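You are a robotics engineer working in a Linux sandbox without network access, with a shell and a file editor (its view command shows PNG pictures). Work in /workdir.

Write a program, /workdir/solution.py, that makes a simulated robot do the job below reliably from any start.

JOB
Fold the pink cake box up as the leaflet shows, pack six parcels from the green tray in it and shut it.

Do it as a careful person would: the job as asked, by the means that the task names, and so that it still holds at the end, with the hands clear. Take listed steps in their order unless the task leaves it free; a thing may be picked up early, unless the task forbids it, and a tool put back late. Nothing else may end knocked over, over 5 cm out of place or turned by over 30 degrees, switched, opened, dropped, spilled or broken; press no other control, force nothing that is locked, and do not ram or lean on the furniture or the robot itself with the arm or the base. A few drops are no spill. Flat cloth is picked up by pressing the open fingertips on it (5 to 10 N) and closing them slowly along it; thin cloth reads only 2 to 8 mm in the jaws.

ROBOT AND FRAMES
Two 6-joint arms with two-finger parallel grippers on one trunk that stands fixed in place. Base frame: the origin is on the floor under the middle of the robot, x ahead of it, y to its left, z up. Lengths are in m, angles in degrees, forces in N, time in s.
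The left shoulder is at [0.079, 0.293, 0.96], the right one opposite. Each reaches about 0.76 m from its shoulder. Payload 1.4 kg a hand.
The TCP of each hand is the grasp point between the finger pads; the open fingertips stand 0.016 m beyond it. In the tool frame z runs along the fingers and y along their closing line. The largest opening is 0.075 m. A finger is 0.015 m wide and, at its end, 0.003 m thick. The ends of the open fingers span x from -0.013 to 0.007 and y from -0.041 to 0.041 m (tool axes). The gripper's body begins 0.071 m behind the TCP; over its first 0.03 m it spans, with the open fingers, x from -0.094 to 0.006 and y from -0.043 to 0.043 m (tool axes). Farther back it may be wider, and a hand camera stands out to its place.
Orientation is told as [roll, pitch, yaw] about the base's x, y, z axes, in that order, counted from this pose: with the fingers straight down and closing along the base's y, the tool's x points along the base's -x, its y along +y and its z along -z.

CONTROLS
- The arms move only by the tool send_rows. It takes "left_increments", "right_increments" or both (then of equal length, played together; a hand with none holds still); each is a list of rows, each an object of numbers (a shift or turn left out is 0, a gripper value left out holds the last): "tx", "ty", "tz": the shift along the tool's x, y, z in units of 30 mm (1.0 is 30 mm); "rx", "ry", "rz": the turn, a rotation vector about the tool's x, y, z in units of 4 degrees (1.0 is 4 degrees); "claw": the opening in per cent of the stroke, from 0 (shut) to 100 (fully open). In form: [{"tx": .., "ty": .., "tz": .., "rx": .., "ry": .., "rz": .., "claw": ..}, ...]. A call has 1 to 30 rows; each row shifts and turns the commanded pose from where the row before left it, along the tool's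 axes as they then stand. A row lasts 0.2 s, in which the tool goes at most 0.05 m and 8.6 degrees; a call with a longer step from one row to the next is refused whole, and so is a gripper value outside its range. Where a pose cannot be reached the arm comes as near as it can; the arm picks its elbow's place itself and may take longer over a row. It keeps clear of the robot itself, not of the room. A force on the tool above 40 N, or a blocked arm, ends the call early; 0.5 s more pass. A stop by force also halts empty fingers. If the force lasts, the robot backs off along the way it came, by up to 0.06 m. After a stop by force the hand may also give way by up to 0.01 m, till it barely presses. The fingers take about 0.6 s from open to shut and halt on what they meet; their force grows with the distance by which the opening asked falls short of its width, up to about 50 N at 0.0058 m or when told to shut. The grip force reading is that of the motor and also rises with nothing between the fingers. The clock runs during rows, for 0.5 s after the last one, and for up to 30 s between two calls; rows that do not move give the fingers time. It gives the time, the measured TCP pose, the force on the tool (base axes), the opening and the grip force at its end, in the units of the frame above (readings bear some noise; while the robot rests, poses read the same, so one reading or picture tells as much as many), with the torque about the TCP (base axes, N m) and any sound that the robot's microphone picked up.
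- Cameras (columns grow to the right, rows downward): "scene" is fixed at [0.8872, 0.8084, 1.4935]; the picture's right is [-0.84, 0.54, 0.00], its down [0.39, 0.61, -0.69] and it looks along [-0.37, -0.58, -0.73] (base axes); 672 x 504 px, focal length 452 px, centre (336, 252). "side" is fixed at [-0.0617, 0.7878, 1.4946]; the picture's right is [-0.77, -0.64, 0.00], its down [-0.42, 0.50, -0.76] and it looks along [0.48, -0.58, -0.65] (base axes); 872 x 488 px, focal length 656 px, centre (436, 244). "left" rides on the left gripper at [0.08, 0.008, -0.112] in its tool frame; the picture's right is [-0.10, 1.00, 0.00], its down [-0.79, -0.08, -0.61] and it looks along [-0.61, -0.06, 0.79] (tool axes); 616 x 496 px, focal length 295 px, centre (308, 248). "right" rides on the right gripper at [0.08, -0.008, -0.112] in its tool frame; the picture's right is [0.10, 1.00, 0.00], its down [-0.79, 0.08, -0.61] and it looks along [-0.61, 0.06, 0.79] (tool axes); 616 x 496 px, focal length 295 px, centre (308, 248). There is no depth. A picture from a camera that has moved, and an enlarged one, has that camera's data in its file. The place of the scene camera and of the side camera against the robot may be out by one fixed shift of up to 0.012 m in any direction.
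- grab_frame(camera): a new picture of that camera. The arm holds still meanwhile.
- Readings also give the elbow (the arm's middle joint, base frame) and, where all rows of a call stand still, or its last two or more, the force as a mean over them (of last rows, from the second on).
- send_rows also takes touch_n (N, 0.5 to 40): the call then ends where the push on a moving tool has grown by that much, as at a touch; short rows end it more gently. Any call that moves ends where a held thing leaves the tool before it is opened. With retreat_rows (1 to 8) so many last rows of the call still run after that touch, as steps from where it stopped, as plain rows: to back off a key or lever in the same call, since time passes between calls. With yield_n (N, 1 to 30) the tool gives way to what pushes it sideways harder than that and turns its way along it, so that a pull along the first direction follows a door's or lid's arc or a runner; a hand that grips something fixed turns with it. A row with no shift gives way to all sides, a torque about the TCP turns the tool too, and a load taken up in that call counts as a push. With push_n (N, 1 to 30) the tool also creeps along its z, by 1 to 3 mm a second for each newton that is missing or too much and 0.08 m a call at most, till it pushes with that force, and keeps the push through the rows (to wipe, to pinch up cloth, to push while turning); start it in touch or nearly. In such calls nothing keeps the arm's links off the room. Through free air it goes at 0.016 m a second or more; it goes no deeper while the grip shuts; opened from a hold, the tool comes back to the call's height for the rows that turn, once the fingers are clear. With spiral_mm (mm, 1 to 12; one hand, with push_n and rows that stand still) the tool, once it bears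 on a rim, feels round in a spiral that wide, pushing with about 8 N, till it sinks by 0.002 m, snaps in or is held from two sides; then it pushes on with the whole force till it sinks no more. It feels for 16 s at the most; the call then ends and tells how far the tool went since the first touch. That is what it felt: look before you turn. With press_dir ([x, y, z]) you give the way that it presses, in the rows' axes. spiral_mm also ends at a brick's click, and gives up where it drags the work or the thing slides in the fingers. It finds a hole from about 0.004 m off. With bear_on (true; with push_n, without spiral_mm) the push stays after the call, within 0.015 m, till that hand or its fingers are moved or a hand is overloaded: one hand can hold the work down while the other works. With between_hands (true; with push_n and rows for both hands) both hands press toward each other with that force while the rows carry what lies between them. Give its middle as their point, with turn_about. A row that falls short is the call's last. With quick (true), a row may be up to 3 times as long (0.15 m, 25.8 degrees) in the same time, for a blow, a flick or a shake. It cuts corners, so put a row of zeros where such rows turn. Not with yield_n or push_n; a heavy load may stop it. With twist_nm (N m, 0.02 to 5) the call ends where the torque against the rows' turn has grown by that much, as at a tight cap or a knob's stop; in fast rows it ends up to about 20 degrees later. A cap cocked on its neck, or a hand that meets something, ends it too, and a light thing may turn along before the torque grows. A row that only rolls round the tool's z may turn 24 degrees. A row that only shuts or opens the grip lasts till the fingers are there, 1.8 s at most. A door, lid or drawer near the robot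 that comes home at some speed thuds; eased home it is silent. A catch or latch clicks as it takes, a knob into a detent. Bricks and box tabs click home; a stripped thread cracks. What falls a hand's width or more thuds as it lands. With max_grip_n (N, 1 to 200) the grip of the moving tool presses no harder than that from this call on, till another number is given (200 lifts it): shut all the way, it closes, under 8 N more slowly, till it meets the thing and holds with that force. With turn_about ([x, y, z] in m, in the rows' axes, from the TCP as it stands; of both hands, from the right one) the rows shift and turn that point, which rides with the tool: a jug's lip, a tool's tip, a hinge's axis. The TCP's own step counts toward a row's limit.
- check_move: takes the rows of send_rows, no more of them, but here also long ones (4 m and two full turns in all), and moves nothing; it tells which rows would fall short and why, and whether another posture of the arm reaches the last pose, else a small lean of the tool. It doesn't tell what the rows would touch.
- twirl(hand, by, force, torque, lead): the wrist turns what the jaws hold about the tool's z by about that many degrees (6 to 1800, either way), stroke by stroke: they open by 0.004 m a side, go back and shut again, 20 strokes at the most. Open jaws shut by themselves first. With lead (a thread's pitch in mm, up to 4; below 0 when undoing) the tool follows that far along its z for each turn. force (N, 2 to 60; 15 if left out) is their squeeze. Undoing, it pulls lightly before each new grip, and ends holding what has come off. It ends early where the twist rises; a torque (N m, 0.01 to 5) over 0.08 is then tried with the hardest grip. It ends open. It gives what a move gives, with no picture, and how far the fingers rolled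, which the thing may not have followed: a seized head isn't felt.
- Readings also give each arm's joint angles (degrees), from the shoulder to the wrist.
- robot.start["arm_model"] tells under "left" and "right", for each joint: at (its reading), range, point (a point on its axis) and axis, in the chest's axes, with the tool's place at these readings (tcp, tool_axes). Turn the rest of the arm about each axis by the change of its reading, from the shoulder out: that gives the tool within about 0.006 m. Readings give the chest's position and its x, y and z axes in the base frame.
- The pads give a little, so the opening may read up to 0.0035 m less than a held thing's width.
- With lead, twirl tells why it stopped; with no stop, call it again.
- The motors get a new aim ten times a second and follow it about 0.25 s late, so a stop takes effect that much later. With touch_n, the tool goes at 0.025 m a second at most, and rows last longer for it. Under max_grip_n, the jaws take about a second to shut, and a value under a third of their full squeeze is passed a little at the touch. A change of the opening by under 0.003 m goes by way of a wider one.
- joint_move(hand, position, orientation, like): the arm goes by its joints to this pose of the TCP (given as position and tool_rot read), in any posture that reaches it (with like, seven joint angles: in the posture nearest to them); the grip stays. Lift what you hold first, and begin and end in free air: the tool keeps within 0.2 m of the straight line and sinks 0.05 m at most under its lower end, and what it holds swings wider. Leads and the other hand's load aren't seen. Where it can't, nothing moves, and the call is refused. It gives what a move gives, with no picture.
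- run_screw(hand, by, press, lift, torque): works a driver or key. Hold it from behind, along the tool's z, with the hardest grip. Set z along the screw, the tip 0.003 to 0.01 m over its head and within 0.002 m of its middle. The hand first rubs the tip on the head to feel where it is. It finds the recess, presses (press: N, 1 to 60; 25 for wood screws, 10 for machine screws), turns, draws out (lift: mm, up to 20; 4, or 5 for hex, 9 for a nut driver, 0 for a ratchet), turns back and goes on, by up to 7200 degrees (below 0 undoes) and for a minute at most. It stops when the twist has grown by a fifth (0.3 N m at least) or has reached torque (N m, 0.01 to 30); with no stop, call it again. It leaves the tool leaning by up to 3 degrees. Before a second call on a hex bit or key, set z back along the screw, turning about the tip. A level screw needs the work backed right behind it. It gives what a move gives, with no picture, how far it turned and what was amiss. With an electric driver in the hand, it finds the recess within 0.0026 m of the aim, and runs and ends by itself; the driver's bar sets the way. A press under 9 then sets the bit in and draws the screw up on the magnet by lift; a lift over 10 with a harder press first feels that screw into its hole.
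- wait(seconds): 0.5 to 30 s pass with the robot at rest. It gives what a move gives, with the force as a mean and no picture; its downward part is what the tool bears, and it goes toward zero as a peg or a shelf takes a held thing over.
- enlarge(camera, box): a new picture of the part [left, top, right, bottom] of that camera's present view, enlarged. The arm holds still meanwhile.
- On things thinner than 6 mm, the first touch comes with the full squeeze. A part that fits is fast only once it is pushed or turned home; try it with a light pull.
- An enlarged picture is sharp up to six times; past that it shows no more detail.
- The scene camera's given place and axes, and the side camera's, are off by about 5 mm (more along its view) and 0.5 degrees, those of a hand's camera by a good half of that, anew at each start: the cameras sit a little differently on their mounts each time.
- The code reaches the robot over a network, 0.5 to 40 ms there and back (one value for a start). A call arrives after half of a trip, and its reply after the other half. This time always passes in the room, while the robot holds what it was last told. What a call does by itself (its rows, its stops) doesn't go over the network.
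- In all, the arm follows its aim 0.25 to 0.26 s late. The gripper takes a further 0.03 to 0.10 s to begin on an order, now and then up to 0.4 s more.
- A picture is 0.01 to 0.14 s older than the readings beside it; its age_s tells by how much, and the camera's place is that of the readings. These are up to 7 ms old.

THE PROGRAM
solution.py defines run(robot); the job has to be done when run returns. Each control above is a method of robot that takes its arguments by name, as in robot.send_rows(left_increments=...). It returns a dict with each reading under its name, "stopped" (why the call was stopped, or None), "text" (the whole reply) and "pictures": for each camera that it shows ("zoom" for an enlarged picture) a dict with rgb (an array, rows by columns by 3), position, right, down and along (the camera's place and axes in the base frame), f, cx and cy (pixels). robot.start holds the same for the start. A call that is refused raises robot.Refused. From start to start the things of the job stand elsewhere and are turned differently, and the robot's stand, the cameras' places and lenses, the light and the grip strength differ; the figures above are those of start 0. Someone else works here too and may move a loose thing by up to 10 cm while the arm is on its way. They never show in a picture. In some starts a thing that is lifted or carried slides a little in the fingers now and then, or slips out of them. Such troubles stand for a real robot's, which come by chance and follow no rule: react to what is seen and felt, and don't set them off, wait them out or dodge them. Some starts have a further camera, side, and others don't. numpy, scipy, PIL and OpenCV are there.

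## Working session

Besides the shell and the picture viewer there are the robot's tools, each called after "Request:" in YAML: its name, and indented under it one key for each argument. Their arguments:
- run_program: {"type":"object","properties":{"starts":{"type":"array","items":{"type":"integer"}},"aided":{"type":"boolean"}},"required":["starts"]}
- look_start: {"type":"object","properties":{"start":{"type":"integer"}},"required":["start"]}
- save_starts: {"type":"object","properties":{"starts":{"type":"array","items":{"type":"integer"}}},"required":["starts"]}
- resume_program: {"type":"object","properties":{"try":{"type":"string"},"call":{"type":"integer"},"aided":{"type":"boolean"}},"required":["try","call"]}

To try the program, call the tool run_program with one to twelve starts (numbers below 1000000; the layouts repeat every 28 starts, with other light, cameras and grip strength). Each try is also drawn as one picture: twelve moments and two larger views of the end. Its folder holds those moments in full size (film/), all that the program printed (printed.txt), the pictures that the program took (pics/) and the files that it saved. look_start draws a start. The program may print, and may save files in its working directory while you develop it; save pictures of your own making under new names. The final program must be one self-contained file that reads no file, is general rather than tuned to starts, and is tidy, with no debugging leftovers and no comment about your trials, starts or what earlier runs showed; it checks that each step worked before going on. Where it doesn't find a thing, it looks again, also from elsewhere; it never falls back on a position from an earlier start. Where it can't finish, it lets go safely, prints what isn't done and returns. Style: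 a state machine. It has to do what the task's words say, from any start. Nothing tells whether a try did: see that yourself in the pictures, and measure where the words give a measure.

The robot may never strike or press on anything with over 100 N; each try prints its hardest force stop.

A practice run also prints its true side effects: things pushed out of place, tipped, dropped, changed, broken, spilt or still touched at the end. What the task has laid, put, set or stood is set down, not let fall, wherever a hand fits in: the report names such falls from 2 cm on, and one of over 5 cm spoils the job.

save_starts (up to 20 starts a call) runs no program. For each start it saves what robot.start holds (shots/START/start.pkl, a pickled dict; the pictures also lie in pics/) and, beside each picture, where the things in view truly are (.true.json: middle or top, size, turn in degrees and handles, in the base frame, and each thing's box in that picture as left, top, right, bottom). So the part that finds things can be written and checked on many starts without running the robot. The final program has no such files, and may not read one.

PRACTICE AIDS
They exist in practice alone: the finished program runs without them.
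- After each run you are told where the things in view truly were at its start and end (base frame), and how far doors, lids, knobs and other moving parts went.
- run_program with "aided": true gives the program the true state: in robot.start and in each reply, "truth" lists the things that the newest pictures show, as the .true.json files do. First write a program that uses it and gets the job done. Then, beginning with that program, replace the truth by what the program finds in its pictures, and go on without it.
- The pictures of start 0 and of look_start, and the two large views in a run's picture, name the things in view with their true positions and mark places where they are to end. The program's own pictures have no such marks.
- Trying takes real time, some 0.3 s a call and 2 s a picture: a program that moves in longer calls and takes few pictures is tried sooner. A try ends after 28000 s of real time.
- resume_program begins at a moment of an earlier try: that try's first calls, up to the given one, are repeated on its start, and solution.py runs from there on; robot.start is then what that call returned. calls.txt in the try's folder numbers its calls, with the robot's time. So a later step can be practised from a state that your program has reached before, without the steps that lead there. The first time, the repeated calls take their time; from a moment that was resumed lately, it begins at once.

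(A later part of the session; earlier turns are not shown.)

```bash
cd /workdir && cat src/6_motion.py
```

```text
# ---------------------------------------------------------------- moving
def between(start, end, share):
    (p0, r0), (p1, r1) = start, end
    return p0 + share * (p1 - p0), r0 @ turn(share * turn_vector(r0.T @ r1))


def pose_gap(start, end):
    return np.linalg.norm(end[0] - start[0]), np.degrees(np.linalg.norm(turn_vector(start[1].T @ end[1])))


def lies_apart(one, other, distance, degrees):
    return np.linalg.norm(one[:2] - other[:2]) > distance or abs(wrapped(one[2] - other[2])) > degrees


def carried_along(pose, start, end):
    """Where a pose goes when the box goes from one lie to another."""
    change = about(UP, end[2] - start[2])
    return np.r_[end[:2], 0] + change @ (pose[0] - np.r_[start[:2], 0]), change @ pose[1]


def held(values, k):
    return values[min(k, len(values) - 1)]


def raised(pose, height):
    return pose[0] + height * UP, pose[1]


class Mover:
    """Takes true poses of the hands and turns them into rows."""

    def __init__(self, robot, world):
        self.robot, self.world, self.arms = robot, world, world.arms
        self.aims = {name: arm.joints.copy() for name, arm in self.arms.items()}
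        self.trims = {name: np.zeros(3) for name in self.arms}
        self.reply, self.adrift, self.pins, self.clicks = robot.start, set(), {}, 0

    def call(self, control, **arguments):
        reply = getattr(self.robot, control)(**arguments)
        self.clicks += str(reply.get('heard')).count('click')
        if 'left_position' in reply:
            self.reply = reply
            for arm in self.arms.values():
                arm.read(reply)
        return reply

    def rest(self, seconds=0.5):
        self.call('wait', seconds=seconds)

    def view(self, camera):
        return View(self.world, camera, self.call('grab_frame', camera=camera)['pictures'][camera])

    def close_view(self, middle, half_width=0.24):
        """The scene camera's picture of the surroundings of a point, enlarged."""
        whole = View(self.world, 'scene', self.robot.start['pictures']['scene'])
        size = np.array(whole.hidden.shape[::-1], float)
        half = min(whole.f * half_width / whole.depth(middle), size[0] / 2) * size / size[0]
        centre = np.clip(whole.project(middle), half, size - half)
        reply = self.call('enlarge', camera='scene', box=[float(v) for v in (*(centre - half), *(centre + half))])
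        return View(self.world, 'scene', reply['pictures']['zoom'])

    def glance(self, name, distance=0.02):
        """Bring the box's place and its loose creases up to date by what a hand sees from where it is."""
        self.rest()
        return self.world.study(self.view(name), distance)

    def look(self, name, distance=0.02):
        """The same where much depends on it, with the scene camera's second opinion."""
        if not self.glance(name, distance):
            raise Trouble('the box is not where it was')
        if self.world.loose:
            self.world.study(self.close_view(self.world.outline(carried_by(sum(self.world.loose, ()))).mean(0)), 0)

    def confirm(self, name, *poses):
        """Make sure that the box still lies about where it did, and suit poses that were planned for it."""
        lie = self.world.box_lie
        if not self.glance(name) or lies_apart(lie, self.world.box_lie, 0.014, 5):
            raise Trouble('the box has moved')
        return [carried_along(pose, lie, self.world.box_lie) for pose in poses]

    def peer(self, name, eye, targets, unlike=(), opening=None):
        """A picture of the targets, by a hand's camera from about this point."""
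        self.travel(name, plan_look(self.world, name, eye, targets, unlike), opening)
        self.rest()
        return self.view(name)

    def park(self, name, opening=None):
        side = 1 if name == 'left' else -1
        pose = np.array([0.28, side * 0.42, TABLE + 0.21]), about(UP, side * 25) @ FINGERS_DOWN
        if pose_gap(self.aim(name), pose)[0] > 0.02:
            self.travel(name, pose, opening)

    def let_go(self, name, keep_grip=False):
        """Ease any press, open the jaws somewhat and lift the hand clear."""
        arm = self.arms[name]
        self.pins.pop(name, None)
        if arm.pose[0][2] < TABLE + 0.09:
            self.play({name: [arm.joints] * 4}, None if keep_grip else {name: arm.opening + 0.016})
            self.play({name: self.way_up(name, self.aims[name], 0.13)})

    def squeeze(self, name):
        return self.reply[name + '_finger_force']

    def aim(self, name):
        """The true pose that the hand was last sent to."""
        return self.arms[name].true_chain(self.aims[name])[:2]

    def resume_from_reading(self, name):
        arm = self.arms[name]
        arm.command, self.aims[name], self.trims[name] = arm.reading, arm.joints.copy(), np.zeros(3)

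    def realign(self, name):
        """After a row that fell short, the commanded pose is unknown; a move by the joints sets it afresh."""
        self.resume_from_reading(name)
        command, reply = self.arms[name].command, self.reply
        try:
            self.call('joint_move', hand=name, position=reply[name + '_position'],
                      orientation=reply[name + '_tool_rot'], like=reply[name + '_joint angles'])
        except self.robot.Refused:
            self.adrift.add(name)
            return
        self.arms[name].command = command
        self.adrift.discard(name)

    def along_lines(self, name, poses, speed=0.1, seed=None):
        """Joint angles for each row of a way along straight lines through the poses."""
        arm, joints = self.arms[name], self.aims[name] if seed is None else seed
        way, start = [], arm.true_chain(joints)[:2]
        for end in poses:
            distance, degrees = pose_gap(start, end)
            count = max(1, int(np.ceil(max(distance / (0.2 * speed), degrees / min(7., 100 * speed)) - 0.05)))
            for share in np.arange(1, count + 1) / count:
                last, joints = joints, arm.solve(*between(start, end, share), joints)
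                if joints is None or np.abs(joints - last).max() > 0.6:
                    raise Trouble(f'the {name} hand cannot reach {np.round(end[0], 3)}')
                way.append(joints)
            start = end
        return way

    def along_joints(self, name, start, end):
        chain, way = self.arms[name].chain, [start]
        for share in np.linspace(0, 1, 121)[1:]:
            joints = start + share * (end - start)
            distance, degrees = pose_gap(chain(way[-1])[:2], chain(joints)[:2])
            if distance > 0.036 or degrees > 6 or share == 1:
                way.append(joints)
        return way[1:]

    def rows_to(self, name, joints, claw):
        """The row that takes the commanded pose to these joint angles."""
        arm, self.aims[name] = self.arms[name], joints
        (p0, r0), (p1, r1) = arm.command, arm.chain(joints)[:2]
        distance, degrees = pose_gap((p0, r0), (p1 + self.trims[name], r1))
        p1, r1 = arm.command = between((p0, r0), (p1 + self.trims[name], r1), 1 / max(1, distance / 0.049, degrees / 8.5))
        values = np.r_[(p1 - p0) @ r0 / 0.03, np.degrees(turn_vector(r0.T @ r1)) / 4]
        row = dict(zip(('tx', 'ty', 'tz', 'rx', 'ry', 'rz'), map(float, values)))
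        if claw is not None:
            row['claw'] = float(np.clip(100 * claw / STROKE, 0, 100))
        return row

    def play(self, ways, claws=None, carrying=False, insist=False, **options):
        """Send the hands along their ways of joint angles together. Returns why they were stopped, if so.

        Card that gives way between the jaws is reported as a lost load; unless a load is carried, the rows go on.
        If insisted on, they also go on after a stop by force, which a fingertip that skids under its press brings about.
        """
        claws = {name: np.atleast_1d(claw) for name, claw in (claws or {}).items()}
        steps = [{name: (held(way, k), held(claws.get(name, [None]), k)) for name, way in ways.items()}
                 for k in range(max(map(len, ways.values())))]
        stops = 0
        while steps:
            rows = {name + '_increments': [self.rows_to(name, *step[name]) for step in steps[:30]] for name in steps[0]}
            reply = self.call('send_rows', **rows, **options)
            if stopped := reply['stopped']:
                stops, row = stops + 1, re.search(r'row (\d+)', stopped)
                standing = {name: (aim, None) for name, aim in self.aims.items()}
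                for name in self.arms:
                    self.resume_from_reading(name)
                if not row or stops > 3 or not ('left the tool' in stopped and not carrying or 'force' in stopped and insist):
                    return stopped
                steps = [{**standing, **step} for step in steps[min(int(row[1]), len(steps)) - 1:]]
                steps = [{name: (self.aims[name] + share * (joints - self.aims[name]), None) for name, (joints, _) in steps[0].items()}
                         for share in (0.35, 0.7, 1)] + steps
                continue
            for name in steps[0]:
                distance, degrees = pose_gap(self.arms[name].command, self.arms[name].reading)
                if 'out of reach' in reply['text'] or distance > 0.13 or degrees > 40:
                    self.realign(name)
                    return 'the arm did not follow'
            steps = steps[30:]
        return None

    def line(self, name, poses, speed=0.1, opening=None, **options):
        claws = None if opening is None else {name: opening}
        return self.play({name: self.along_lines(name, poses, speed)}, claws, **options)

    def grip(self, name, opening, **options):
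        return self.play({name: [self.aims[name]]}, {name: opening}, **options)

    def way_through(self, name, poses, pushes=None):
        """A row for each pose; a push is a force and the point of the tool that is to give it."""
        arm, joints, way = self.arms[name], self.aims[name], []
        for k, pose in enumerate(poses):
            joints = arm.solve(*pose, joints)
            if joints is None:
                raise Trouble(f'the {name} hand cannot reach {np.round(pose[0], 3)}')
            way.append(arm.pushing(joints, *held(pushes, k)) if pushes else joints)
        return way

    def follow(self, name, poses, openings=None, pushes=None, **options):
        claws = None if openings is None else {name: openings}
        return self.play({name: self.way_through(name, poses, pushes)}, claws, **options)

    def way_to(self, name, pose, opening):
        """Up, over by the joints, and down to the pose, at the least height that keeps well clear of everything."""
        arm, goal = self.arms[name], self.arms[name].solve(*pose)
        if goal is None:
            raise Trouble(f'the {name} hand cannot reach {np.round(pose[0], 3)}')
        best = np.inf, None
        for height in (0, 0.08, 0.12, 0.17, 0.23, 0.3):
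            up, down = self.way_up(name, self.aims[name], height), self.way_up(name, goal, height)
            way = up + self.along_joints(name, up[-1], down[-1]) + down[-2::-1]
            tcps, tools = map(np.array, zip(*(arm.true_chain(joints)[:2] for joints in way)))
            room = self.world.room_for(name, tcps, tools, max(opening, arm.opening))
            gone = np.r_[0, np.cumsum(np.linalg.norm(np.diff(tcps, axis=0), axis=1) + 0.03 * np.abs(np.diff(way, axis=0)).max(1))]
            wanted = np.minimum(np.minimum(room[0] + 0.2 * gone, room[-1] + 0.2 * (gone[-1] - gone)), 0.02)
            lack = np.square(np.maximum(wanted - room, 0)).sum()
            if lack + 1e-4 * height < best[0]:
                best = lack + 1e-4 * height, way[1:]
            if lack < 1e-5:
                break
        return best[1]

    def way_up(self, name, joints, height):
        arm, way = self.arms[name], [joints]
        tcp, tool = arm.true_chain(joints)[:2]
        rise = TABLE + height - tcp[2]
        for lift in np.linspace(0, rise, int(np.ceil(max(rise, 0) / 0.025)) + 1)[1:]:
            higher = arm.solve(tcp + lift * UP, tool, way[-1], np.array([3, 3, 20, 3, 3, 3]))
            way.append(way[-1] + [0, -0.06, 0, 0, 0, 0] if higher is None else higher)
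        return way

    def travel(self, name, pose, opening=None):
        if name in self.adrift:
            self.realign(name)
        way = self.way_to(name, pose, self.arms[name].opening if opening is None else opening)
        if opening is None:
            stopped = self.play({name: way + way[-1:]}, carrying=True)
        else:
            stopped = self.play({name: way + way[-1:]}, {name: opening}, max_grip_n=200)
        if stopped:
            raise Trouble(f'the {name} hand was stopped on its way ({stopped})')

    def settle(self, name, pose, within=0.0008, tries=4):
        """Make up for friction and sag till the free hand truly stands at the pose."""
        arm = self.arms[name]
        for _ in range(tries):
            miss = pose[0] - arm.pose[0]
            if np.linalg.norm(miss) < within:
                break
            self.trims[name] = self.trims[name] + 0.8 * np.clip(self.aim(name)[0] - arm.pose[0], -0.01, 0.01)
            self.line(name, [pose, pose])
        return np.linalg.norm(pose[0] - arm.pose[0])


TIP = mm(0, 0, 16)


def stances(lean=(0, 0), spread=(0, 12, 24, 36), headings=range(-180, 180, 20)):
    """Ways to hold a hand, each with its departure from the wanted lean (degrees toward x and y)."""
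    for size in spread:
        for direction in range(0, 360, 45 if size else 360):
            x, y = np.add(lean, size * ray(direction))
            for heading in headings:
                yield size, turn(np.radians([y, -x, 0])) @ about(UP, heading) @ FINGERS_DOWN


def handiest(world, hand, motions, opening, room=0.012, **scene):
    """Of these motions (cost, TCPs, tool axes and whatever else), the one that suits the arm best, or None."""
    arm, motions = world.arms[hand], list(motions)
    costs, tcps, tools = (np.array(column) for column in list(zip(*motions))[:3])
    joints, slack = arm.reach(tcps, tools)
    slack = np.where(np.abs(np.diff(joints, axis=1, prepend=joints[:, :1])).max((1, 2)) < 1.5, slack.min(1), -1)
    worths = np.minimum(slack, 22) - costs - 1.5 * np.abs(joints[:, 0] - arm.joints).max(1)
    order = np.array([k for k in np.argsort(-worths) if slack[k] > 4], int)
    best, chosen = -np.inf, None
    for batch in np.array_split(order, len(order) // 40 + 1):
        if not len(batch) or worths[batch[0]] <= best:
            break
        spares = world.room_for(hand, np.vstack(tcps[batch]), np.vstack(tools[batch]), opening, rough=True, **scene)
        for k, spare in zip(batch, spares.reshape(len(batch), -1).min(1)):
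            if spare > 0 and worths[k] - 1500 * max(room - spare, 0) > best:
                spare = world.room_for(hand, tcps[k], tools[k], opening, **scene).min()
                if spare > 0 and (worth := worths[k] - 1500 * max(room - spare, 0)) > best:
                    best, chosen = worth, motions[k]
    return chosen


def plan_look(world, hand, eye, targets, unlike):
    """The handiest pose from which a hand's camera sees the targets past its fingers, unlike the given tool axes."""
    arm, motions = world.arms[hand], []
    homeward = unit((arm.points[0] - eye) * [1, 1, 0])
    for lean, tool in stances(spread=(0, 15, 30, 45)):
        novelty = min((min(pose_gap((eye, tool), (eye, other))[1], 60) for other in unlike), default=0)
        for shift in (-0.04, 0, 0.04, 0.09, 0.15):
            place = eye + shift * homeward
            seen = (targets - place) @ (tool @ arm.camera[1])
            across, down = np.abs(seen[:, 0]) / np.maximum(seen[:, 2], 0.01), seen[:, 1] / np.maximum(seen[:, 2], 0.01)
            share = np.mean((across < 1) & (down > -0.8) & (down < np.minimum(0.02 + 1.1 * across, 0.58)))
            motions.append((0.12 * lean + 150 * abs(shift) - 60 * share - 0.3 * novelty, [place - tool @ arm.camera[0]], [tool]))
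    motion = handiest(world, hand, motions, STROKE, 0.03)
    if motion is None:
        raise Trouble(f'the {hand} hand finds no place to look from')
    return motion[1][0], motion[2][0]
```

```bash
cd /workdir && sed -n 1,300p src/7_folds.py
```

```text
# ---------------------------------------------------------------- folding a flap with one hand
WIDE = 0.074
PIN = 23
# For each flap that lies flat at first: its length, and the stretch of its hinge that has a straight edge.
FLAPS = {'near': (0.04905, -0.068, 0.068), 'far': (0.04905, -0.068, 0.068),
         'near wing': (0.041, 0.199, 0.263), 'far wing': (0.041, -0.263, -0.199),
         'tuck': (0.04, -0.06, 0.06), 'inner': (0.0457, -0.024, 0.024)}


def fold_for(rest):
    """How far a crease must be folded, and held, to spring back to this angle."""
    return (rest + 6.2) / 0.648


class Section:
    """The plane across a crease, in which a hand with its jaws across that crease works.

    Points are (outward, up) from the hinge; with a tilt above 0 the fingers point outward. The hand may also be
    pitched along the hinge, and flipped. Its inner finger is the one on the parent panel's side.
    """

    def __init__(self, world, hinge, hand, offset, pitch, flip):
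        self.world, self.hinge, self.hand, self.offset, self.pitch, self.flip = world, hinge, hand, offset, pitch, flip
        self.locate()

    def locate(self):
        parent, point, out, _ = PANELS[self.hinge]
        fold, shift = self.world.frames()[parent]
        self.out = unit((fold @ out) * [1, 1, 0])
        self.along = cross(self.out, UP)
        self.origin = fold @ point + shift + self.offset * self.along
        self.origin[2] = TABLE + CARD / 2
        self.upright = about(self.out, self.pitch) @ np.column_stack([-self.flip * self.along, self.flip * self.out, -UP])
        self.corner = 0. if self.pitch == 0 else 0.005 if self.upright[2, 0] < 0 else -0.006

    def inner_tip(self, opening):
        return np.array([self.corner, -self.flip * opening / 2, FINGERTIP])

    def pose(self, point, tilt, opening):
        """The pose that puts the inner fingertip at this point."""
        tool = about(self.along, tilt) @ self.upright
        return self.origin + point[0] * self.out + point[1] * UP - tool @ self.inner_tip(opening), tool

    def press(self, force, opening, outer_share=0., inward=0.1):
        return -force * (UP + inward * self.out), self.inner_tip((opening + CARD) * (1 - 2 * outer_share))


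def foothold(inset, tilt):
    """Where the inner fingertip stands on the parent panel."""
    return np.array([-inset, CARD / 2 + 0.003 * max(0, ray(tilt)[1])])


def nip_span(length, angle, tilt, inset):
    """The opening at which the outer finger bears on the flap, and how far up that finger the flap's edge lies."""
    foot, outside = foothold(inset, tilt), ray(angle - 90)
    edge = length * ray(angle) + CARD / 2 * outside - foot
    opening = edge @ ray(tilt) if angle < 90 + tilt else (CARD / 2 - foot @ outside) / (ray(tilt) @ outside)
    return opening, edge @ ray(tilt + 90)


def plan_nip(world, hinge, inset, wanted):
    """The handiest section across the crease, and how far the hand can tilt in it."""
    _, first, last = FLAPS[hinge]
    tilts, options = np.r_[-4, np.linspace(1, wanted, 11)], []
    for offset, pitch, flip in product(np.linspace(first, last, 5), (0, 12, -12, 24, -24), (1, -1)):
        section = Section(world, hinge, 'left', offset, pitch, flip)
        tcps, tools = map(np.array, zip(*(section.pose(foothold(inset, t), t, 0.065) for t in tilts)))
        joints, slack = world.arms['left'].reach(tcps, tools)
        free = (slack > 5) & (np.abs(joints - joints[0]).max(1) < 2.5)
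        if free[tilts < 25].all():
            free[1:] &= world.room_for('left', tcps[1:], tools[1:], 0.065, carried_by([hinge])) > 0
            count = int(np.cumprod(free).sum())
            if count and tilts[count - 1] > 22:
                worth = (tilts[count - 1] - 0.3 * abs(pitch) + 0.4 * min(slack[:count].min(), 20)
                         - 80 * abs(offset - (first + last) / 2))
                options.append((worth, section, tilts[count - 1]))
    if not options:
        raise Trouble(f'the {hinge} flap is out of reach')
    return max(options, key=lambda option: option[0])[1:]


def nip(mover, hinge, goal):
    """Pin the parent panel with one fingertip, and fold the flap farther with the other.

    The edge of a low flap cannot slide on the finger, so the hand tilts about the pinning fingertip and carries it
    up; a flap that stands at 40 degrees or more is folded on by the jaws. From flat, it takes three nips or so.
    """
    world = mover.world
    length, start = FLAPS[hinge][0], max(world.angles[hinge], 0)
    flat, steep = start < 8, start > 36
    inset = min(0.9 * length, WIDE - 0.005 - length * ray(start)[0])
    section, most = plan_nip(world, hinge, inset, 36 if flat else 40 if steep else min(52, goal - 82))
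    hand, arm = section.hand, mover.arms[section.hand]
    span, depth = nip_span(length, start, 0, inset)
    lean, share = (-2.8, 0.2) if flat else (0., 0.)

    def carried(tilt):
        """The opening with the edge still as far up the finger as at first."""
        return inset * ray(tilt)[0] + np.sqrt(max(length ** 2 - (max(depth, 0) + inset * ray(tilt)[1]) ** 2, 0))

    def over(height, opening=WIDE):
        return section.pose(foothold(inset, 0) + [0, height], lean, opening)

    def follow(*rows, **options):
        mover.follow(hand, *rows, insist=True, **options)

    edge = length * ray(start)[1]
    mover.travel(hand, over(edge + 0.012), WIDE)
    mover.confirm(hand)
    if abs(max(world.angles[hinge], 0) - start) > 6:
        return
    section.locate()
    world.loosen(hinge, max(start - 6, 0), 36 if flat else 110)
    mover.settle(hand, over(edge + 0.008), 0.0012, 2)
    descent = [over(height) for height in np.linspace(edge + 0.008, 0.003, int(edge / 0.012) + 2)[1:]]
    follow(descent + [over(0)] * 3, None, [section.press(force, WIDE, share, 0) for force in [0] * (len(descent) + 1) + [5, 10]])
    tilts = np.linspace(0, most, int(most / 4.5) + 2)
    if steep:
        upright = nip_span(length, min(goal, 90), 0, inset)[0] - 0.001
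        openings = np.linspace(WIDE, upright, 7)[1:]
        follow([over(0, held(openings, k)) for k in range(7)], openings, [section.press(16, opening) for opening in openings])
        angles = np.r_[np.linspace(90, 100, len(tilts)), np.linspace(100, goal, max(int((goal - 100) / 4), 0) + 2)[1:]]
        tilts = np.r_[tilts, [most] * (len(angles) - len(tilts))]
        spans = np.array([nip_span(length, min(angle, goal), tilt, inset)[0] for angle, tilt in zip(angles, tilts)])
        for part in np.array_split(np.arange(len(tilts)), 3):
            follow([section.pose(foothold(inset, tilts[k]), tilts[k], spans[k]) for k in part], spans[part] - 0.0015,
                   [section.press(PIN, spans[k]) for k in part])
    else:
        follow([over(0, span - 0.001)] * 5, [span - 0.016],
               [section.press(force, span, share) for force in (13, 13, 13, 16, 19)], max_grip_n=9)
        spans = np.array([carried(tilt) for tilt in tilts]) + arm.opening - span
        for part in np.array_split(np.arange(len(tilts)), 1 if flat else 2):
            follow([section.pose(foothold(inset, tilts[k]), tilts[k], spans[k]) for k in part], [spans[part[-1]] - 0.007],
                   [section.press(PIN, spans[k]) for k in part], max_grip_n=13 if flat else 7)
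    if not flat:
        mover.rest(6 if goal > 130 and steep else 3)
    openings = np.r_[arm.opening, np.linspace(arm.opening, WIDE, int((WIDE - arm.opening) / 0.011) + 2)]
    tilts = np.linspace(most, 10, int(most / 8) + 2)[1:]
    follow([section.pose(foothold(inset, most), most, opening) for opening in openings]
           + [section.pose(foothold(inset, t) + [0, 0.003 * k], t, WIDE) for k, t in enumerate(tilts)]
           + [section.pose([-inset, height], 10, WIDE) for height in (0.035, 0.065)],
           openings, [section.press(force, opening, 0, 0) for force, opening in
                      [*zip(np.linspace(12, 7, len(openings)), openings), (4, WIDE), (0, WIDE)]], max_grip_n=200)
    if arm.opening < 0.06 or arm.pose[0][2] < TABLE + 0.05:
        raise Trouble(f'the hand has not come free of the {hinge} flap')
    look_across(mover, section, (-0.14, -0.12, -0.1, -0.08) if flat else (-0.07, -0.05, -0.09) if steep else (-0.01, 0.01, -0.03))


def look_across(mover, section, places):
    """Look at a flap from the first of these places across its crease that the hand reaches."""
    for outward in places:
        if mover.arms[section.hand].reach(*section.pose([outward, 0.085], 10, 0))[1] > 4:
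            mover.travel(section.hand, section.pose([outward, 0.085], 10, 0), 0.)
            break
    mover.look(section.hand)


def fold_flap(mover, hinge, rest, least):
    """Nip a flap till it rests at the least angle; a stubborn one is allowed to fall short by a little."""
    world, goal, firm_nips = mover.world, fold_for(rest), 0
    for _ in range(10):
        before = world.angles[hinge]
        if before > least - 2 * max(firm_nips - 1, 0):
            return world.expect(hinge, before, 2)
        nip(mover, hinge, goal)
        if before > 36 and world.angles[hinge] > 72:
            goal, firm_nips = goal + 0.8 * (fold_for(rest) - fold_for(world.angles[hinge])), firm_nips + 1
    raise Trouble(f'the {hinge} flap does not stay up')


# ---------------------------------------------------------------- folding with both hands
def lowest_tip(tool):
    """The corner of the shut fingertips that comes down first."""
    return mm(*(np.clip(-tool[2, :2] * 12, -1, 1) * [5.5, 2.5]), 16)


def plan_pin(world, hand, spots, other):
    """The pose in which the shut fingers best hold the card down at one of these spots of the box."""
    away = unit(world.box_place - world.arms[hand].points[0])[:2]
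    motions = []
    for spot in spots:
        point = np.r_[world.in_room(spot)[:2], TABLE + CARD]
        motions += [(0.3 * cost, [point + 0.004 * UP - tool @ lowest_tip(tool)], [tool])
                    for cost, tool in stances(25 * away, (0, 14, 28), range(-180, 180, 20))]
    for berth in (0.03, 0.008):
        if motion := handiest(world, hand, motions, 0, 0.003, other=other, berth=berth):
            return motion[1][0] - 0.004 * UP, motion[2][0]
    return None


def pin(mover, hand, pose, force):
    mover.travel(hand, raised(pose, 0.02), 0.)
    pose, = mover.confirm(hand, pose)
    mover.pins[hand] = pose, force
    mover.follow(hand, [raised(pose, height) for height in (0.013, 0.007, 0.002)] + [pose] * 3, None,
                 [(-part * force * UP, lowest_tip(pose[1])) for part in (0, 0, 0, 0.2, 0.6, 1)])
    return pose


def unpin(mover, hand):
    pose, force = mover.pins.pop(hand)
    mover.follow(hand, [pose] * 2 + [raised(pose, height) for height in (0.005, 0.02, 0.04)], None,
                 [(-part * force * UP, lowest_tip(pose[1])) for part in (0.5, 0)])


def ear_grip(world, ear, angle, flip, pitch, lead=0):
    """The pose in which the jaws hold the upper edge of an ear of an upright wall, or stand askew by a lead."""
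    wall, hinge, out, outline = PANELS[ear]
    fold, shift = world.frames({wall: 91, ear: angle})[ear]
    along = unit((world.frames({wall: 91, ear: angle + lead})[ear][0] @ out) * [1, 1, 0])
    tool = about(cross(along, UP), pitch) @ np.column_stack([flip * along, flip * cross(along, UP), -UP])
    return fold @ (hinge + 0.045 * out + [0.127 * np.sign(outline[0, 0]), 0, 0]) + shift - tool @ TIP, tool


def ear_limit(flip, pitch):
    """The angle of an ear at which the finger that holds it meets the wall."""
    reach = 0.038 - 0.017 * np.tan(np.radians(pitch + (41 if flip > 0 else 0)))
    return 175 - np.degrees(np.arctan2(0.0075, reach))


def plan_ear(world, ear):
    """The grip that turns an ear the farthest (flip, pitch, lead), the angle that it gets to, and the other hand's pin."""
    arm, start = world.arms['left'], world.angles[ear]
    spots = [mm(x, y, 0) for x, y in ((-62, -165), (0, -165), (62, -165), (-62, -115), (62, -115))]
    for most, flip in product((157, 150, 143, 136), (-1, 1) if ear.startswith('near') else (1, -1)):
        motions = []
        for pitch, lead in product((0, 10, -10, 20, -20), (0, 12, 24)):
            end = min(most, ear_limit(flip, pitch))
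            poses = [ear_grip(world, ear, angle, flip, pitch) for angle in np.linspace(start + lead, end, 7)]
            tcps, tools = map(np.array, zip(ear_grip(world, ear, start, flip, pitch, lead), *poses))
            motions.append((0.3 * abs(pitch) + 0.5 * lead + most - end, tcps, tools, flip, pitch, lead, end))
        if motion := handiest(world, 'left', motions, 0.004, 0, ignore=[ear, PANELS[ear][0]], other=[]):
            swept = [block for joints in arm.reach(*motion[1:3])[0] for block in arm.blocks(joints, 0.03)]
            if anchor := plan_pin(world, 'right', spots, swept):
                return *motion[3:], anchor
    raise Trouble(f'the {ear} is out of reach')


def turn_ear(mover, ear):
    """Pinch an ear and turn it about its crease, past the right angle and back; the other hand holds the box."""
    world = mover.world
    flip, pitch, lead, end, anchor = plan_ear(world, ear)
    mover.travel('left', raised(ear_grip(world, ear, world.angles[ear], flip, pitch, lead), 0.04), 0.032 + lead / 2000)
    pin(mover, 'right', anchor, 14)
    world.loosen(ear, world.angles[ear] - 16, world.angles[ear] + 16)
    mover.confirm('left')
    start, rest = world.angles[ear], min(89, 0.565 * (end - 13.5) + 10)
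    first = ear_grip(world, ear, start, flip, pitch, lead)
    out, back = ([ear_grip(world, ear, angle, flip, pitch) for angle in np.linspace(a, b, int(abs(b - a) / 8) + 2)]
                 for a, b in ((start + lead, end), (end, rest)))
    world.loosen(ear, -30, 130)
    mover.settle('left', raised(first, 0.035), 0.002, 2)
    mover.follow('left', [raised(first, height) for height in (0.022, 0.01, 0, 0)])
    mover.follow('left', [between(first, out[0], share) for share in (0.3, 0.6, 1, 1)], 0.)
    mover.follow('left', out + out[-1:] * 18 + back + back[-1:])
    mover.follow('left', back[-1:] * 3 + [raised(back[-1], height) for height in (0.01, 0.03, 0.05)], 0.024)
    unpin(mover, 'right')
    mover.park('right')
    if not mover.glance('left'):
        raise Trouble('the box is not where it was')
    world.expect(ear, world.angles[ear], 4)


# ---------------------------------------------------------------- the front wall
def lifting_steps():
    """The outer finger goes under the raised edge of the inner wall and carries the whole front up.

    Each step is the inner fingertip's place, the tilt, the opening, the force, and the share of the outer finger.
    """
    def step(tip, force=(0, 0)):
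        return tip - 0.045 * ray(-28), -28, 0.045, np.array(force, float), 1.

    steps = [step(mm(*tip)) for tip in ((116, 28), (110, 14), (107, 6), (106, 2.5), (106, 2))]
    steps += [step(mm(out, 2), (-push, 0)) for out, push in ((100, 1), (95, 2), (93, 3), (93, 3))]
    for angle in np.r_[3, 6, 10:95:6]:
        force = 2 * ray(angle + 90) - np.interp(angle, [30, 70], [3, 0]) * ray(angle)
        steps.append(step(np.interp(angle, [40, 90], [0.093, 0.084]) * ray(angle), force))
    return steps + steps[-1:] * 8 + [step(mm(*tip)) for tip in ((20, 86), (45, 80), (70, 75), (88, 82), (95, 100))]


def rolling_steps(tilt):
    """The inner finger pushes the front up and rolls the inner wall over, while the outer one backs the wall.

    It bears close to the rim, so that the rim folds ahead of the inner crease.
    """
    top, radius = np.array([0, 0.0491]), 0.027
    steps = [(np.array([out, up]), tilt, 0., np.zeros(2), 0.) for out, up in ((0.1, 0.085), (0.1, 0.055))]
    for angle in range(36, 90, 9):
        steps.append(((top[1] + radius) * ray(angle) + 0.0045 * ray(angle - 90), tilt, 0., 2.5 * ray(angle + 90), 0.))
    for angle in np.r_[90:187:8, 186, 186]:
        tip = top + radius * ray(angle) + np.interp(angle, [90, 180], [0.0045, CARD / 2]) * ray(angle - 90)
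        backing = np.interp(angle, [90, 114, 162, 186], [0.006, 0.02, 0.02, 0.008])
        force = np.array([np.interp(angle, [130, 186], [-4, -2]), 7 * ray(angle)[0]])
        steps.append((tip, tilt, (backing - tip[0]) / ray(tilt)[0], force, 0.))
    return steps


def propping_steps(tilt):
```

```bash
cd /workdir && sed -n 300,570p src/7_folds.py
```

```text
def propping_steps(tilt):
    """A front that has been rolled before needs only to be pushed upright."""
    steps = [(mm(75, up), tilt, 0., np.zeros(2), 0.) for up in (85, 50, 24)]
    return steps + [(0.04 * ray(angle) + 0.003 * ray(angle - 90), tilt, 0., 2 * ray(angle + 90), 0.) for angle in range(20, 91, 7)]


def combing_steps(tilt):
    """Astride the front wall, the inner finger takes the inner wall down and the jaws shut it against the wall."""
    steps = [(mm(-35, up), tilt, 0.056, np.array([-press / 4, -press]), 0.) for up, press in ((75, 0), (58, 0), (47, 0), (40, 2), (35, 4), (35, 4))]
    steps += [(mm(-37, 34), part * tilt, 0.062, np.array([0., -4]), 0.) for part in (0.73, 0.46, 0.23, 0)]
    return steps + [(mm(out, up), 0, (backing - out) / 1000, np.array([0., -press]), 0.) for out, up, backing, press in (
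        (-35, 31, 20, 4), (-35, 29, 10, 4), (-34, 26, 3, 4), (-32, 22, 2, 3), (-27, 18, 2, 2), (-22, 16, 2, 0),
        (-17, 16, 1.5, 0), (-12, 16.5, 0.5, 0), (-8, 17, -1, 0), (-8, 17, -3.5, 0), (-8, 17, -3.5, 0))]


def pressing_steps(tilt):
    """The shut fingers press the rim down, so that the tabs sink into their slots."""
    return [(mm(-10, up), tilt, 0., np.array([0., -press]), 0.)
            for up, press in ((75, 0), (66, 0), (60, 0), (56, 0), (53, 5), (53, 10), (52, 15), (52, 20), (52, 25))]


class Stroke:
    """A hand's steps in a section across a wall, and how well they suit the arm."""

    def __init__(self, world, wall, hand, steps, offset, pitch, flip):
        self.world, self.hand, self.steps = world, hand, steps
        self.section = Section(world, wall, hand, offset, pitch, flip)
        self.openings = [step[2] for step in steps]
        self.locate()
        self.tcps, self.tools = map(np.array, zip(*self.poses))
        self.joints, slack = world.arms[hand].reach(self.tcps, self.tools)
        self.slack = slack.min() if np.ptp(self.joints, axis=0).max() < 2.5 else -1
        self.worth = min(self.slack, 20) - 0.3 * abs(pitch)

    def locate(self):
        section = self.section
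        section.locate()
        self.poses = [section.pose(tip, tilt, opening) for tip, tilt, opening, _, _ in self.steps]
        self.pushes = [(force[0] * section.out + force[1] * UP, section.inner_tip(opening * (1 - 2 * share)))
                       for _, _, opening, force, share in self.steps]

    def room(self, part=slice(None), other=()):
        ignore = carried_by([self.section.hinge]) | {'near front ear', 'far front ear'}
        return self.world.room_for(self.hand, self.tcps[part] + 0.004 * UP, self.tools[part], self.openings[part][-1],
                                   ignore, other=other).min()

    def swept(self, part=slice(None, None, 3)):
        arm = self.world.arms[self.hand]
        return [block for joints, opening in zip(self.joints[part], self.openings[part]) for block in arm.blocks(joints, opening)]

    def begin(self, mover, look):
        """Go to the first step, and suit the steps to what a look from there shows."""
        mover.travel(self.hand, self.poses[0], self.openings[0])
        if look:
            look(self.hand)
        self.locate()
        mover.settle(self.hand, self.poses[0], 0.0012, 2)

    def run(self, mover, *marks):
        """Go through the steps from the first mark to the last, with a pause at each."""
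        for part in map(slice, marks, marks[1:]):
            mover.follow(self.hand, self.poses[part], self.openings[part], self.pushes[part])


def strokes(world, hand, ways, offsets, pitches, wall='front'):
    """The strokes that a hand can make, the handiest first."""
    found = [Stroke(world, wall, hand, *choice) for choice in product(ways, offsets, pitches, (-1, 1))]
    return sorted((stroke for stroke in found if stroke.slack > 4 and stroke.room() > 0), key=lambda stroke: -stroke.worth)


def creasing_steps(start, tilt, press):
    """The shut fingers take a side wall over from outside, press it down firmly and let it come back."""
    def step(angle, force):
        lean = max(angle, 90 + tilt)
        tip = FLAPS['near'][0] * ray(angle) - 0.012 * ray(lean) + CARD / 2 * ray(lean - 90) + 0.003 * ray(tilt)
        return tip, tilt, 0., force * ray(angle + np.interp(angle, [90, 140], [90, 100])), 0.

    first = step(start, 0)[0] + 0.014 * ray(tilt)
    steps = [(first + up * ray(90 + min(tilt, 0)), tilt, 0., np.zeros(2), 0.) for up in (0.035, 0.018, 0)]
    steps += [step(angle, 4.5) for angle in np.linspace(start, 125, int((125 - start) / 7) + 2)]
    steps += [step(angle, np.interp(angle, [125, 146], [4.5, press])) for angle in (130, 134, 138, 142, 146)]
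    steps += [step(angle, force) for angle, force in ((143, press / 2), (136, 3), (126, 2), (116, 1), (106, 0), (96, 0), (86, 0))]
    return steps + [(mm(*tip), tilt, 0., np.zeros(2), 0.) for tip in ((20, 45), (20, 65), (15, 85))]


def plan_crease(world, wall, press):
    ways = [creasing_steps(min(world.angles[wall], 80), tilt, press) for tilt in (-12, 0, 12, 24)]
    for stroke in strokes(world, 'left', ways, (0,), (0, 12, -12, 24, -24), wall)[:4]:
        spots = [mm(x, y, 0) for x, y in ((0, -112), (-40, -112), (40, -112))]
        if anchor := plan_pin(world, 'right', spots, stroke.swept()):
            return stroke, anchor
    raise Trouble(f'the {wall} wall is out of reach')


def crease_wall(mover, wall, press):
    """Fold a side wall well past upright, so that it stays upright; the other hand holds the box."""
    world = mover.world
    stroke, anchor = plan_crease(world, wall, press)
    mover.travel('left', stroke.poses[0], 0.)
    pin(mover, 'right', anchor, 20)
    stroke.begin(mover, mover.confirm)
    world.loosen(wall, 40, 110)
    stroke.run(mover, 1, 3, -15, -10)
    mover.rest(6)
    stroke.run(mover, -10, None)
    unpin(mover, 'right')
    mover.park('right')
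    for ear in carried_by([wall]) - {wall}:
        world.expect(ear, -8, 5)
    look_across(mover, stroke.section, (-0.07, -0.05, -0.09))


def floor_pin(world, stroke):
    return plan_pin(world, 'left', [mm(x, 30, 0) for x in (0, -30, 30)], stroke.swept() + stroke.swept(slice(-1, None)))


def plan_lift(world):
    for lift in strokes(world, 'right', [lifting_steps()], (0, -0.02, 0.02), range(-40, 41, 8))[:4]:
        if anchor := floor_pin(world, lift):
            return lift, anchor
    raise Trouble('the front cannot be lifted where the box lies')


def plan_roll(world, steps):
    """How the right hand rolls the front over, how the left one takes over from it, and where it first pins the floor."""
    rolls = strokes(world, 'right', [steps(tilt) for tilt in (-32, -42)], (0.068, -0.068), range(-24, 37, 12))
    combs = strokes(world, 'left', [combing_steps(tilt) for tilt in (14, 26)], (-0.06, -0.04, 0.04, 0.06), range(-24, 37, 12))
    pairs = [(roll.worth + comb.worth - 1000 * max(0.02 - room, 0), roll, comb)
             for roll in rolls for holding in [roll.swept(slice(-1, None))] for comb in combs
             if roll.section.offset * comb.section.offset < 0 and (room := comb.room(slice(0, 6, 2), holding)) > 0]
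    for _, roll, comb in sorted(pairs, key=lambda pair: -pair[0])[:4]:
        if anchor := floor_pin(world, roll):
            return roll, comb, anchor
    raise Trouble('the front cannot be rolled where the box lies')


def lift_front(mover):
    world = mover.world
    lift, anchor = plan_lift(world)
    pin(mover, 'left', anchor, 20)
    lift.begin(mover, mover.confirm)
    world.loosen('front', 0, 80)
    world.expect('rim', world.angles['rim'] + 3, 5)
    world.expect('inner', world.angles['inner'], 5)
    lift.run(mover, 0, 5, 9, 14, 20, 34, None)
    unpin(mover, 'left')
    mover.look('right')


def roll_front(mover, steps):
    """Bring the front up and its inner wall over. Returns the left hand's stroke, which ends holding the two together."""
    world = mover.world
    roll, comb, anchor = plan_roll(world, steps)
    pin(mover, 'left', anchor, 22)
    roll.begin(mover, mover.confirm)
    roll.run(mover, 1, -10, -6, -3, None)
    for hinge, angle in (('front', 90), ('rim', 90), ('inner', 15)):
        world.expect(hinge, angle, 8)
    unpin(mover, 'left')
    comb.begin(mover, mover.glance)
    comb.run(mover, 1, 6)
    tip, tilt, opening = roll.steps[-1][:3]
    mover.follow('right', [roll.section.pose(tip + mm(*shift), tilt, opening) for shift in ((2, 8), (10, 25), (30, 45), (60, 65), (95, 80))])
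    comb.run(mover, 6, 10, 13, 16, 18, None)
    mover.follow('left', comb.poses[-1:] * 3, 0.0087)
    section, (tcp, tool) = comb.section, mover.arms['left'].pose
    world.move_box(section.origin, ((tcp + tool @ mm(0, 0, 6) - section.origin) @ section.out + 0.0033) * section.out,
                   np.degrees(angle_about(UP, section.out, section.flip * tool[:, 1])))
    for hinge, angle in (('front', 90), ('rim', 84), ('inner', 96)):
        world.expect(hinge, angle, 3)
    return comb


def press_rim(mover, comb, latched):
    """Press on the rim, and work the jaws that hold the walls together, till the tabs are home."""
    world = mover.world
    offsets = -np.sign(comb.section.offset) * np.array([0.068, 0.05])
    presses = strokes(world, 'right', [pressing_steps(tilt) for tilt in (-45, -55)], offsets, range(-24, 37, 12))
    if not presses:
        return
    press = max(presses, key=lambda stroke: 1000 * min(stroke.room(other=world.arms['left'].blocks()), 0.015) + stroke.worth)
    press.begin(mover, None)
    press.run(mover, 1, 4, 5, 6, 7)
    for step, opening in ((7, 0.0087), (7, 0.0035), (7, 0.0092), (8, 0.005), (8, 0.0097), (5, 0.0035), (7, 0.0105)):
        if not latched():
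            press.run(mover, step, step + 1)
            mover.follow('left', comb.poses[-1:] * 5, opening)
    mover.follow('right', press.poses[3::-1])


def release_front(mover, section):
    """Open wide before rising, so that a wall that is not fast cannot lift the box."""
    steps = ((-14, 20, 34), (-22, 22, 50), (-30, 24, 66), (-34, 26, 74), (-34, 26, 74), (-34, 45, 74), (-34, 65, 74), (-34, 90, 74))
    mover.follow('left', [section.pose(mm(out, up), 0, opening / 1000) for out, up, opening in steps],
                 [step[2] / 1000 for step in steps], max_grip_n=200)


# ---------------------------------------------------------------- shifting the box on the table
def tray_gap(world, lie):
    """How far the box would be from the tray if it lay so."""
    place, axes, half = world.blocks['tray']
    corners = world.outline()
    points = np.vstack([corners + share * (np.roll(corners, 1, 0) - corners) for share in (0, 0.25, 0.5, 0.75)])
    points = (points - world.box_place) @ about(UP, lie[2] - world.box_lie[2]).T + np.r_[lie[:2], 0]
    return gap_to_block(((points - place) @ axes)[:, :2], -half[:2], half[:2]).min()


def clear_of_tray(world, lie, gap):
    """This lie of the box, or one so far to the left of it as leaves this gap to the tray."""
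    lies = [lie + [0, shift, 0] for shift in np.arange(0, 0.2, 0.005)]
    return next((lie for lie in lies if tray_gap(world, lie) > gap), lies[-1])


def route(world, goal):
    """The lies through which the box goes to a goal without touching the tray."""
    start = world.box_lie
    least = min(tray_gap(world, start) - 0.003, 0.02)
    for detour in (0, 0.03, 0.06, 0.1):
        marks, lies = [start, start + [0, detour, 0], goal + [0, detour, 0], goal], [start]
        for a, b in zip(marks, marks[1:]):
            count = int(np.ceil(max(np.linalg.norm((b - a)[:2]) / 0.008, abs(b - a)[2] / 2)))
            lies += list(np.linspace(a, b, count + 1)[1:])
        if all(tray_gap(world, lie) > least for lie in lies[::2]):
            break
    return lies


def drag_blank(mover, goal):
    """Press on the flat blank and draw it along; it lags behind the fingertips, and cannot be turned so."""
    world, arm = mover.world, mover.arms['left']
    shifts = np.array([1.2 * (lie - world.box_lie) * [1, 1, 0] for lie in route(world, goal)])
    point = np.r_[world.in_room(mm(0, 20, 0))[:2], TABLE + CARD]
    motions = [(0.5 * cost, point + 0.004 * UP + shifts[[0, len(shifts) // 2, -1]] - tool @ lowest_tip(tool), [tool] * 3)
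               for cost, tool in stances()]
    motion = handiest(world, 'left', motions, 0, 0)
    if motion is None:
        raise Trouble('the blank is out of reach')
    tcp, tool = pin(mover, 'left', (motion[1][0] - 0.004 * UP, motion[2][0]), 6)
    start = arm.pose[0]
    mover.follow('left', [(tcp + shift, tool) for shift in shifts[1:]], None,
                 [(3 * unit(step) - 6 * UP, lowest_tip(tool)) for step in np.diff(shifts, axis=0)])
    world.move_box(start, 0.85 * (arm.pose[0] - start) * [1, 1, 0], 0)
    mover.pins.clear()
    mover.follow('left', [raised(arm.pose, height) for height in (0, 0, 0.01, 0.04, 0.08, 0.11, 0.11)])
    mover.look('left', 0.05)


def slide_box(mover, goal):
    """Pinch the near wall, and take the box by it to a lie."""
    world, arm, lies = mover.world, mover.arms['left'], route(mover.world, goal)
    motions = []
    for offset, pitch, flip in product((0, 0.035, -0.035), (0, 12, -12, 24, -24), (1, -1)):
        grip = Section(world, 'near', 'left', offset, pitch, flip).pose([-CARD / 2, 0.026], 0, CARD)
        poses = [carried_along(grip, lies[0], lies[k]) for k in (0, len(lies) // 2, -1)]
        motions.append((0.4 * abs(pitch) + 100 * abs(offset), *map(np.array, zip(*poses))))
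    motion = handiest(world, 'left', motions, CARD, 0, ignore=list(PANELS))
    if motion is None:
        raise Trouble('the near wall is out of reach')
    grip = motion[1][0], motion[2][0]
    mover.travel('left', raised(grip, 0.04), 0.026)
    grip, = mover.confirm('left', grip)
    lies = route(world, goal)
    mover.settle('left', raised(grip, 0.035), 0.002, 2)
    mover.follow('left', [raised(grip, height) for height in (0.022, 0.01, 0, 0)])
    mover.grip('left', 0.)
    start = arm.pose
    mover.follow('left', [carried_along(raised(grip, 0.002), lies[0], lie) for lie in lies + lies[-1:] * 2])
    end = arm.pose
    world.move_box(start[0], (end[0] - start[0]) * [1, 1, 0], np.degrees(angle_about(UP, start[1][:, 1], end[1][:, 1])))
    mover.follow('left', [raised(end, height) for height in (0, 0, 0, 0.01, 0.03, 0.06, 0.08)], 0.024)
    mover.look('left')
```

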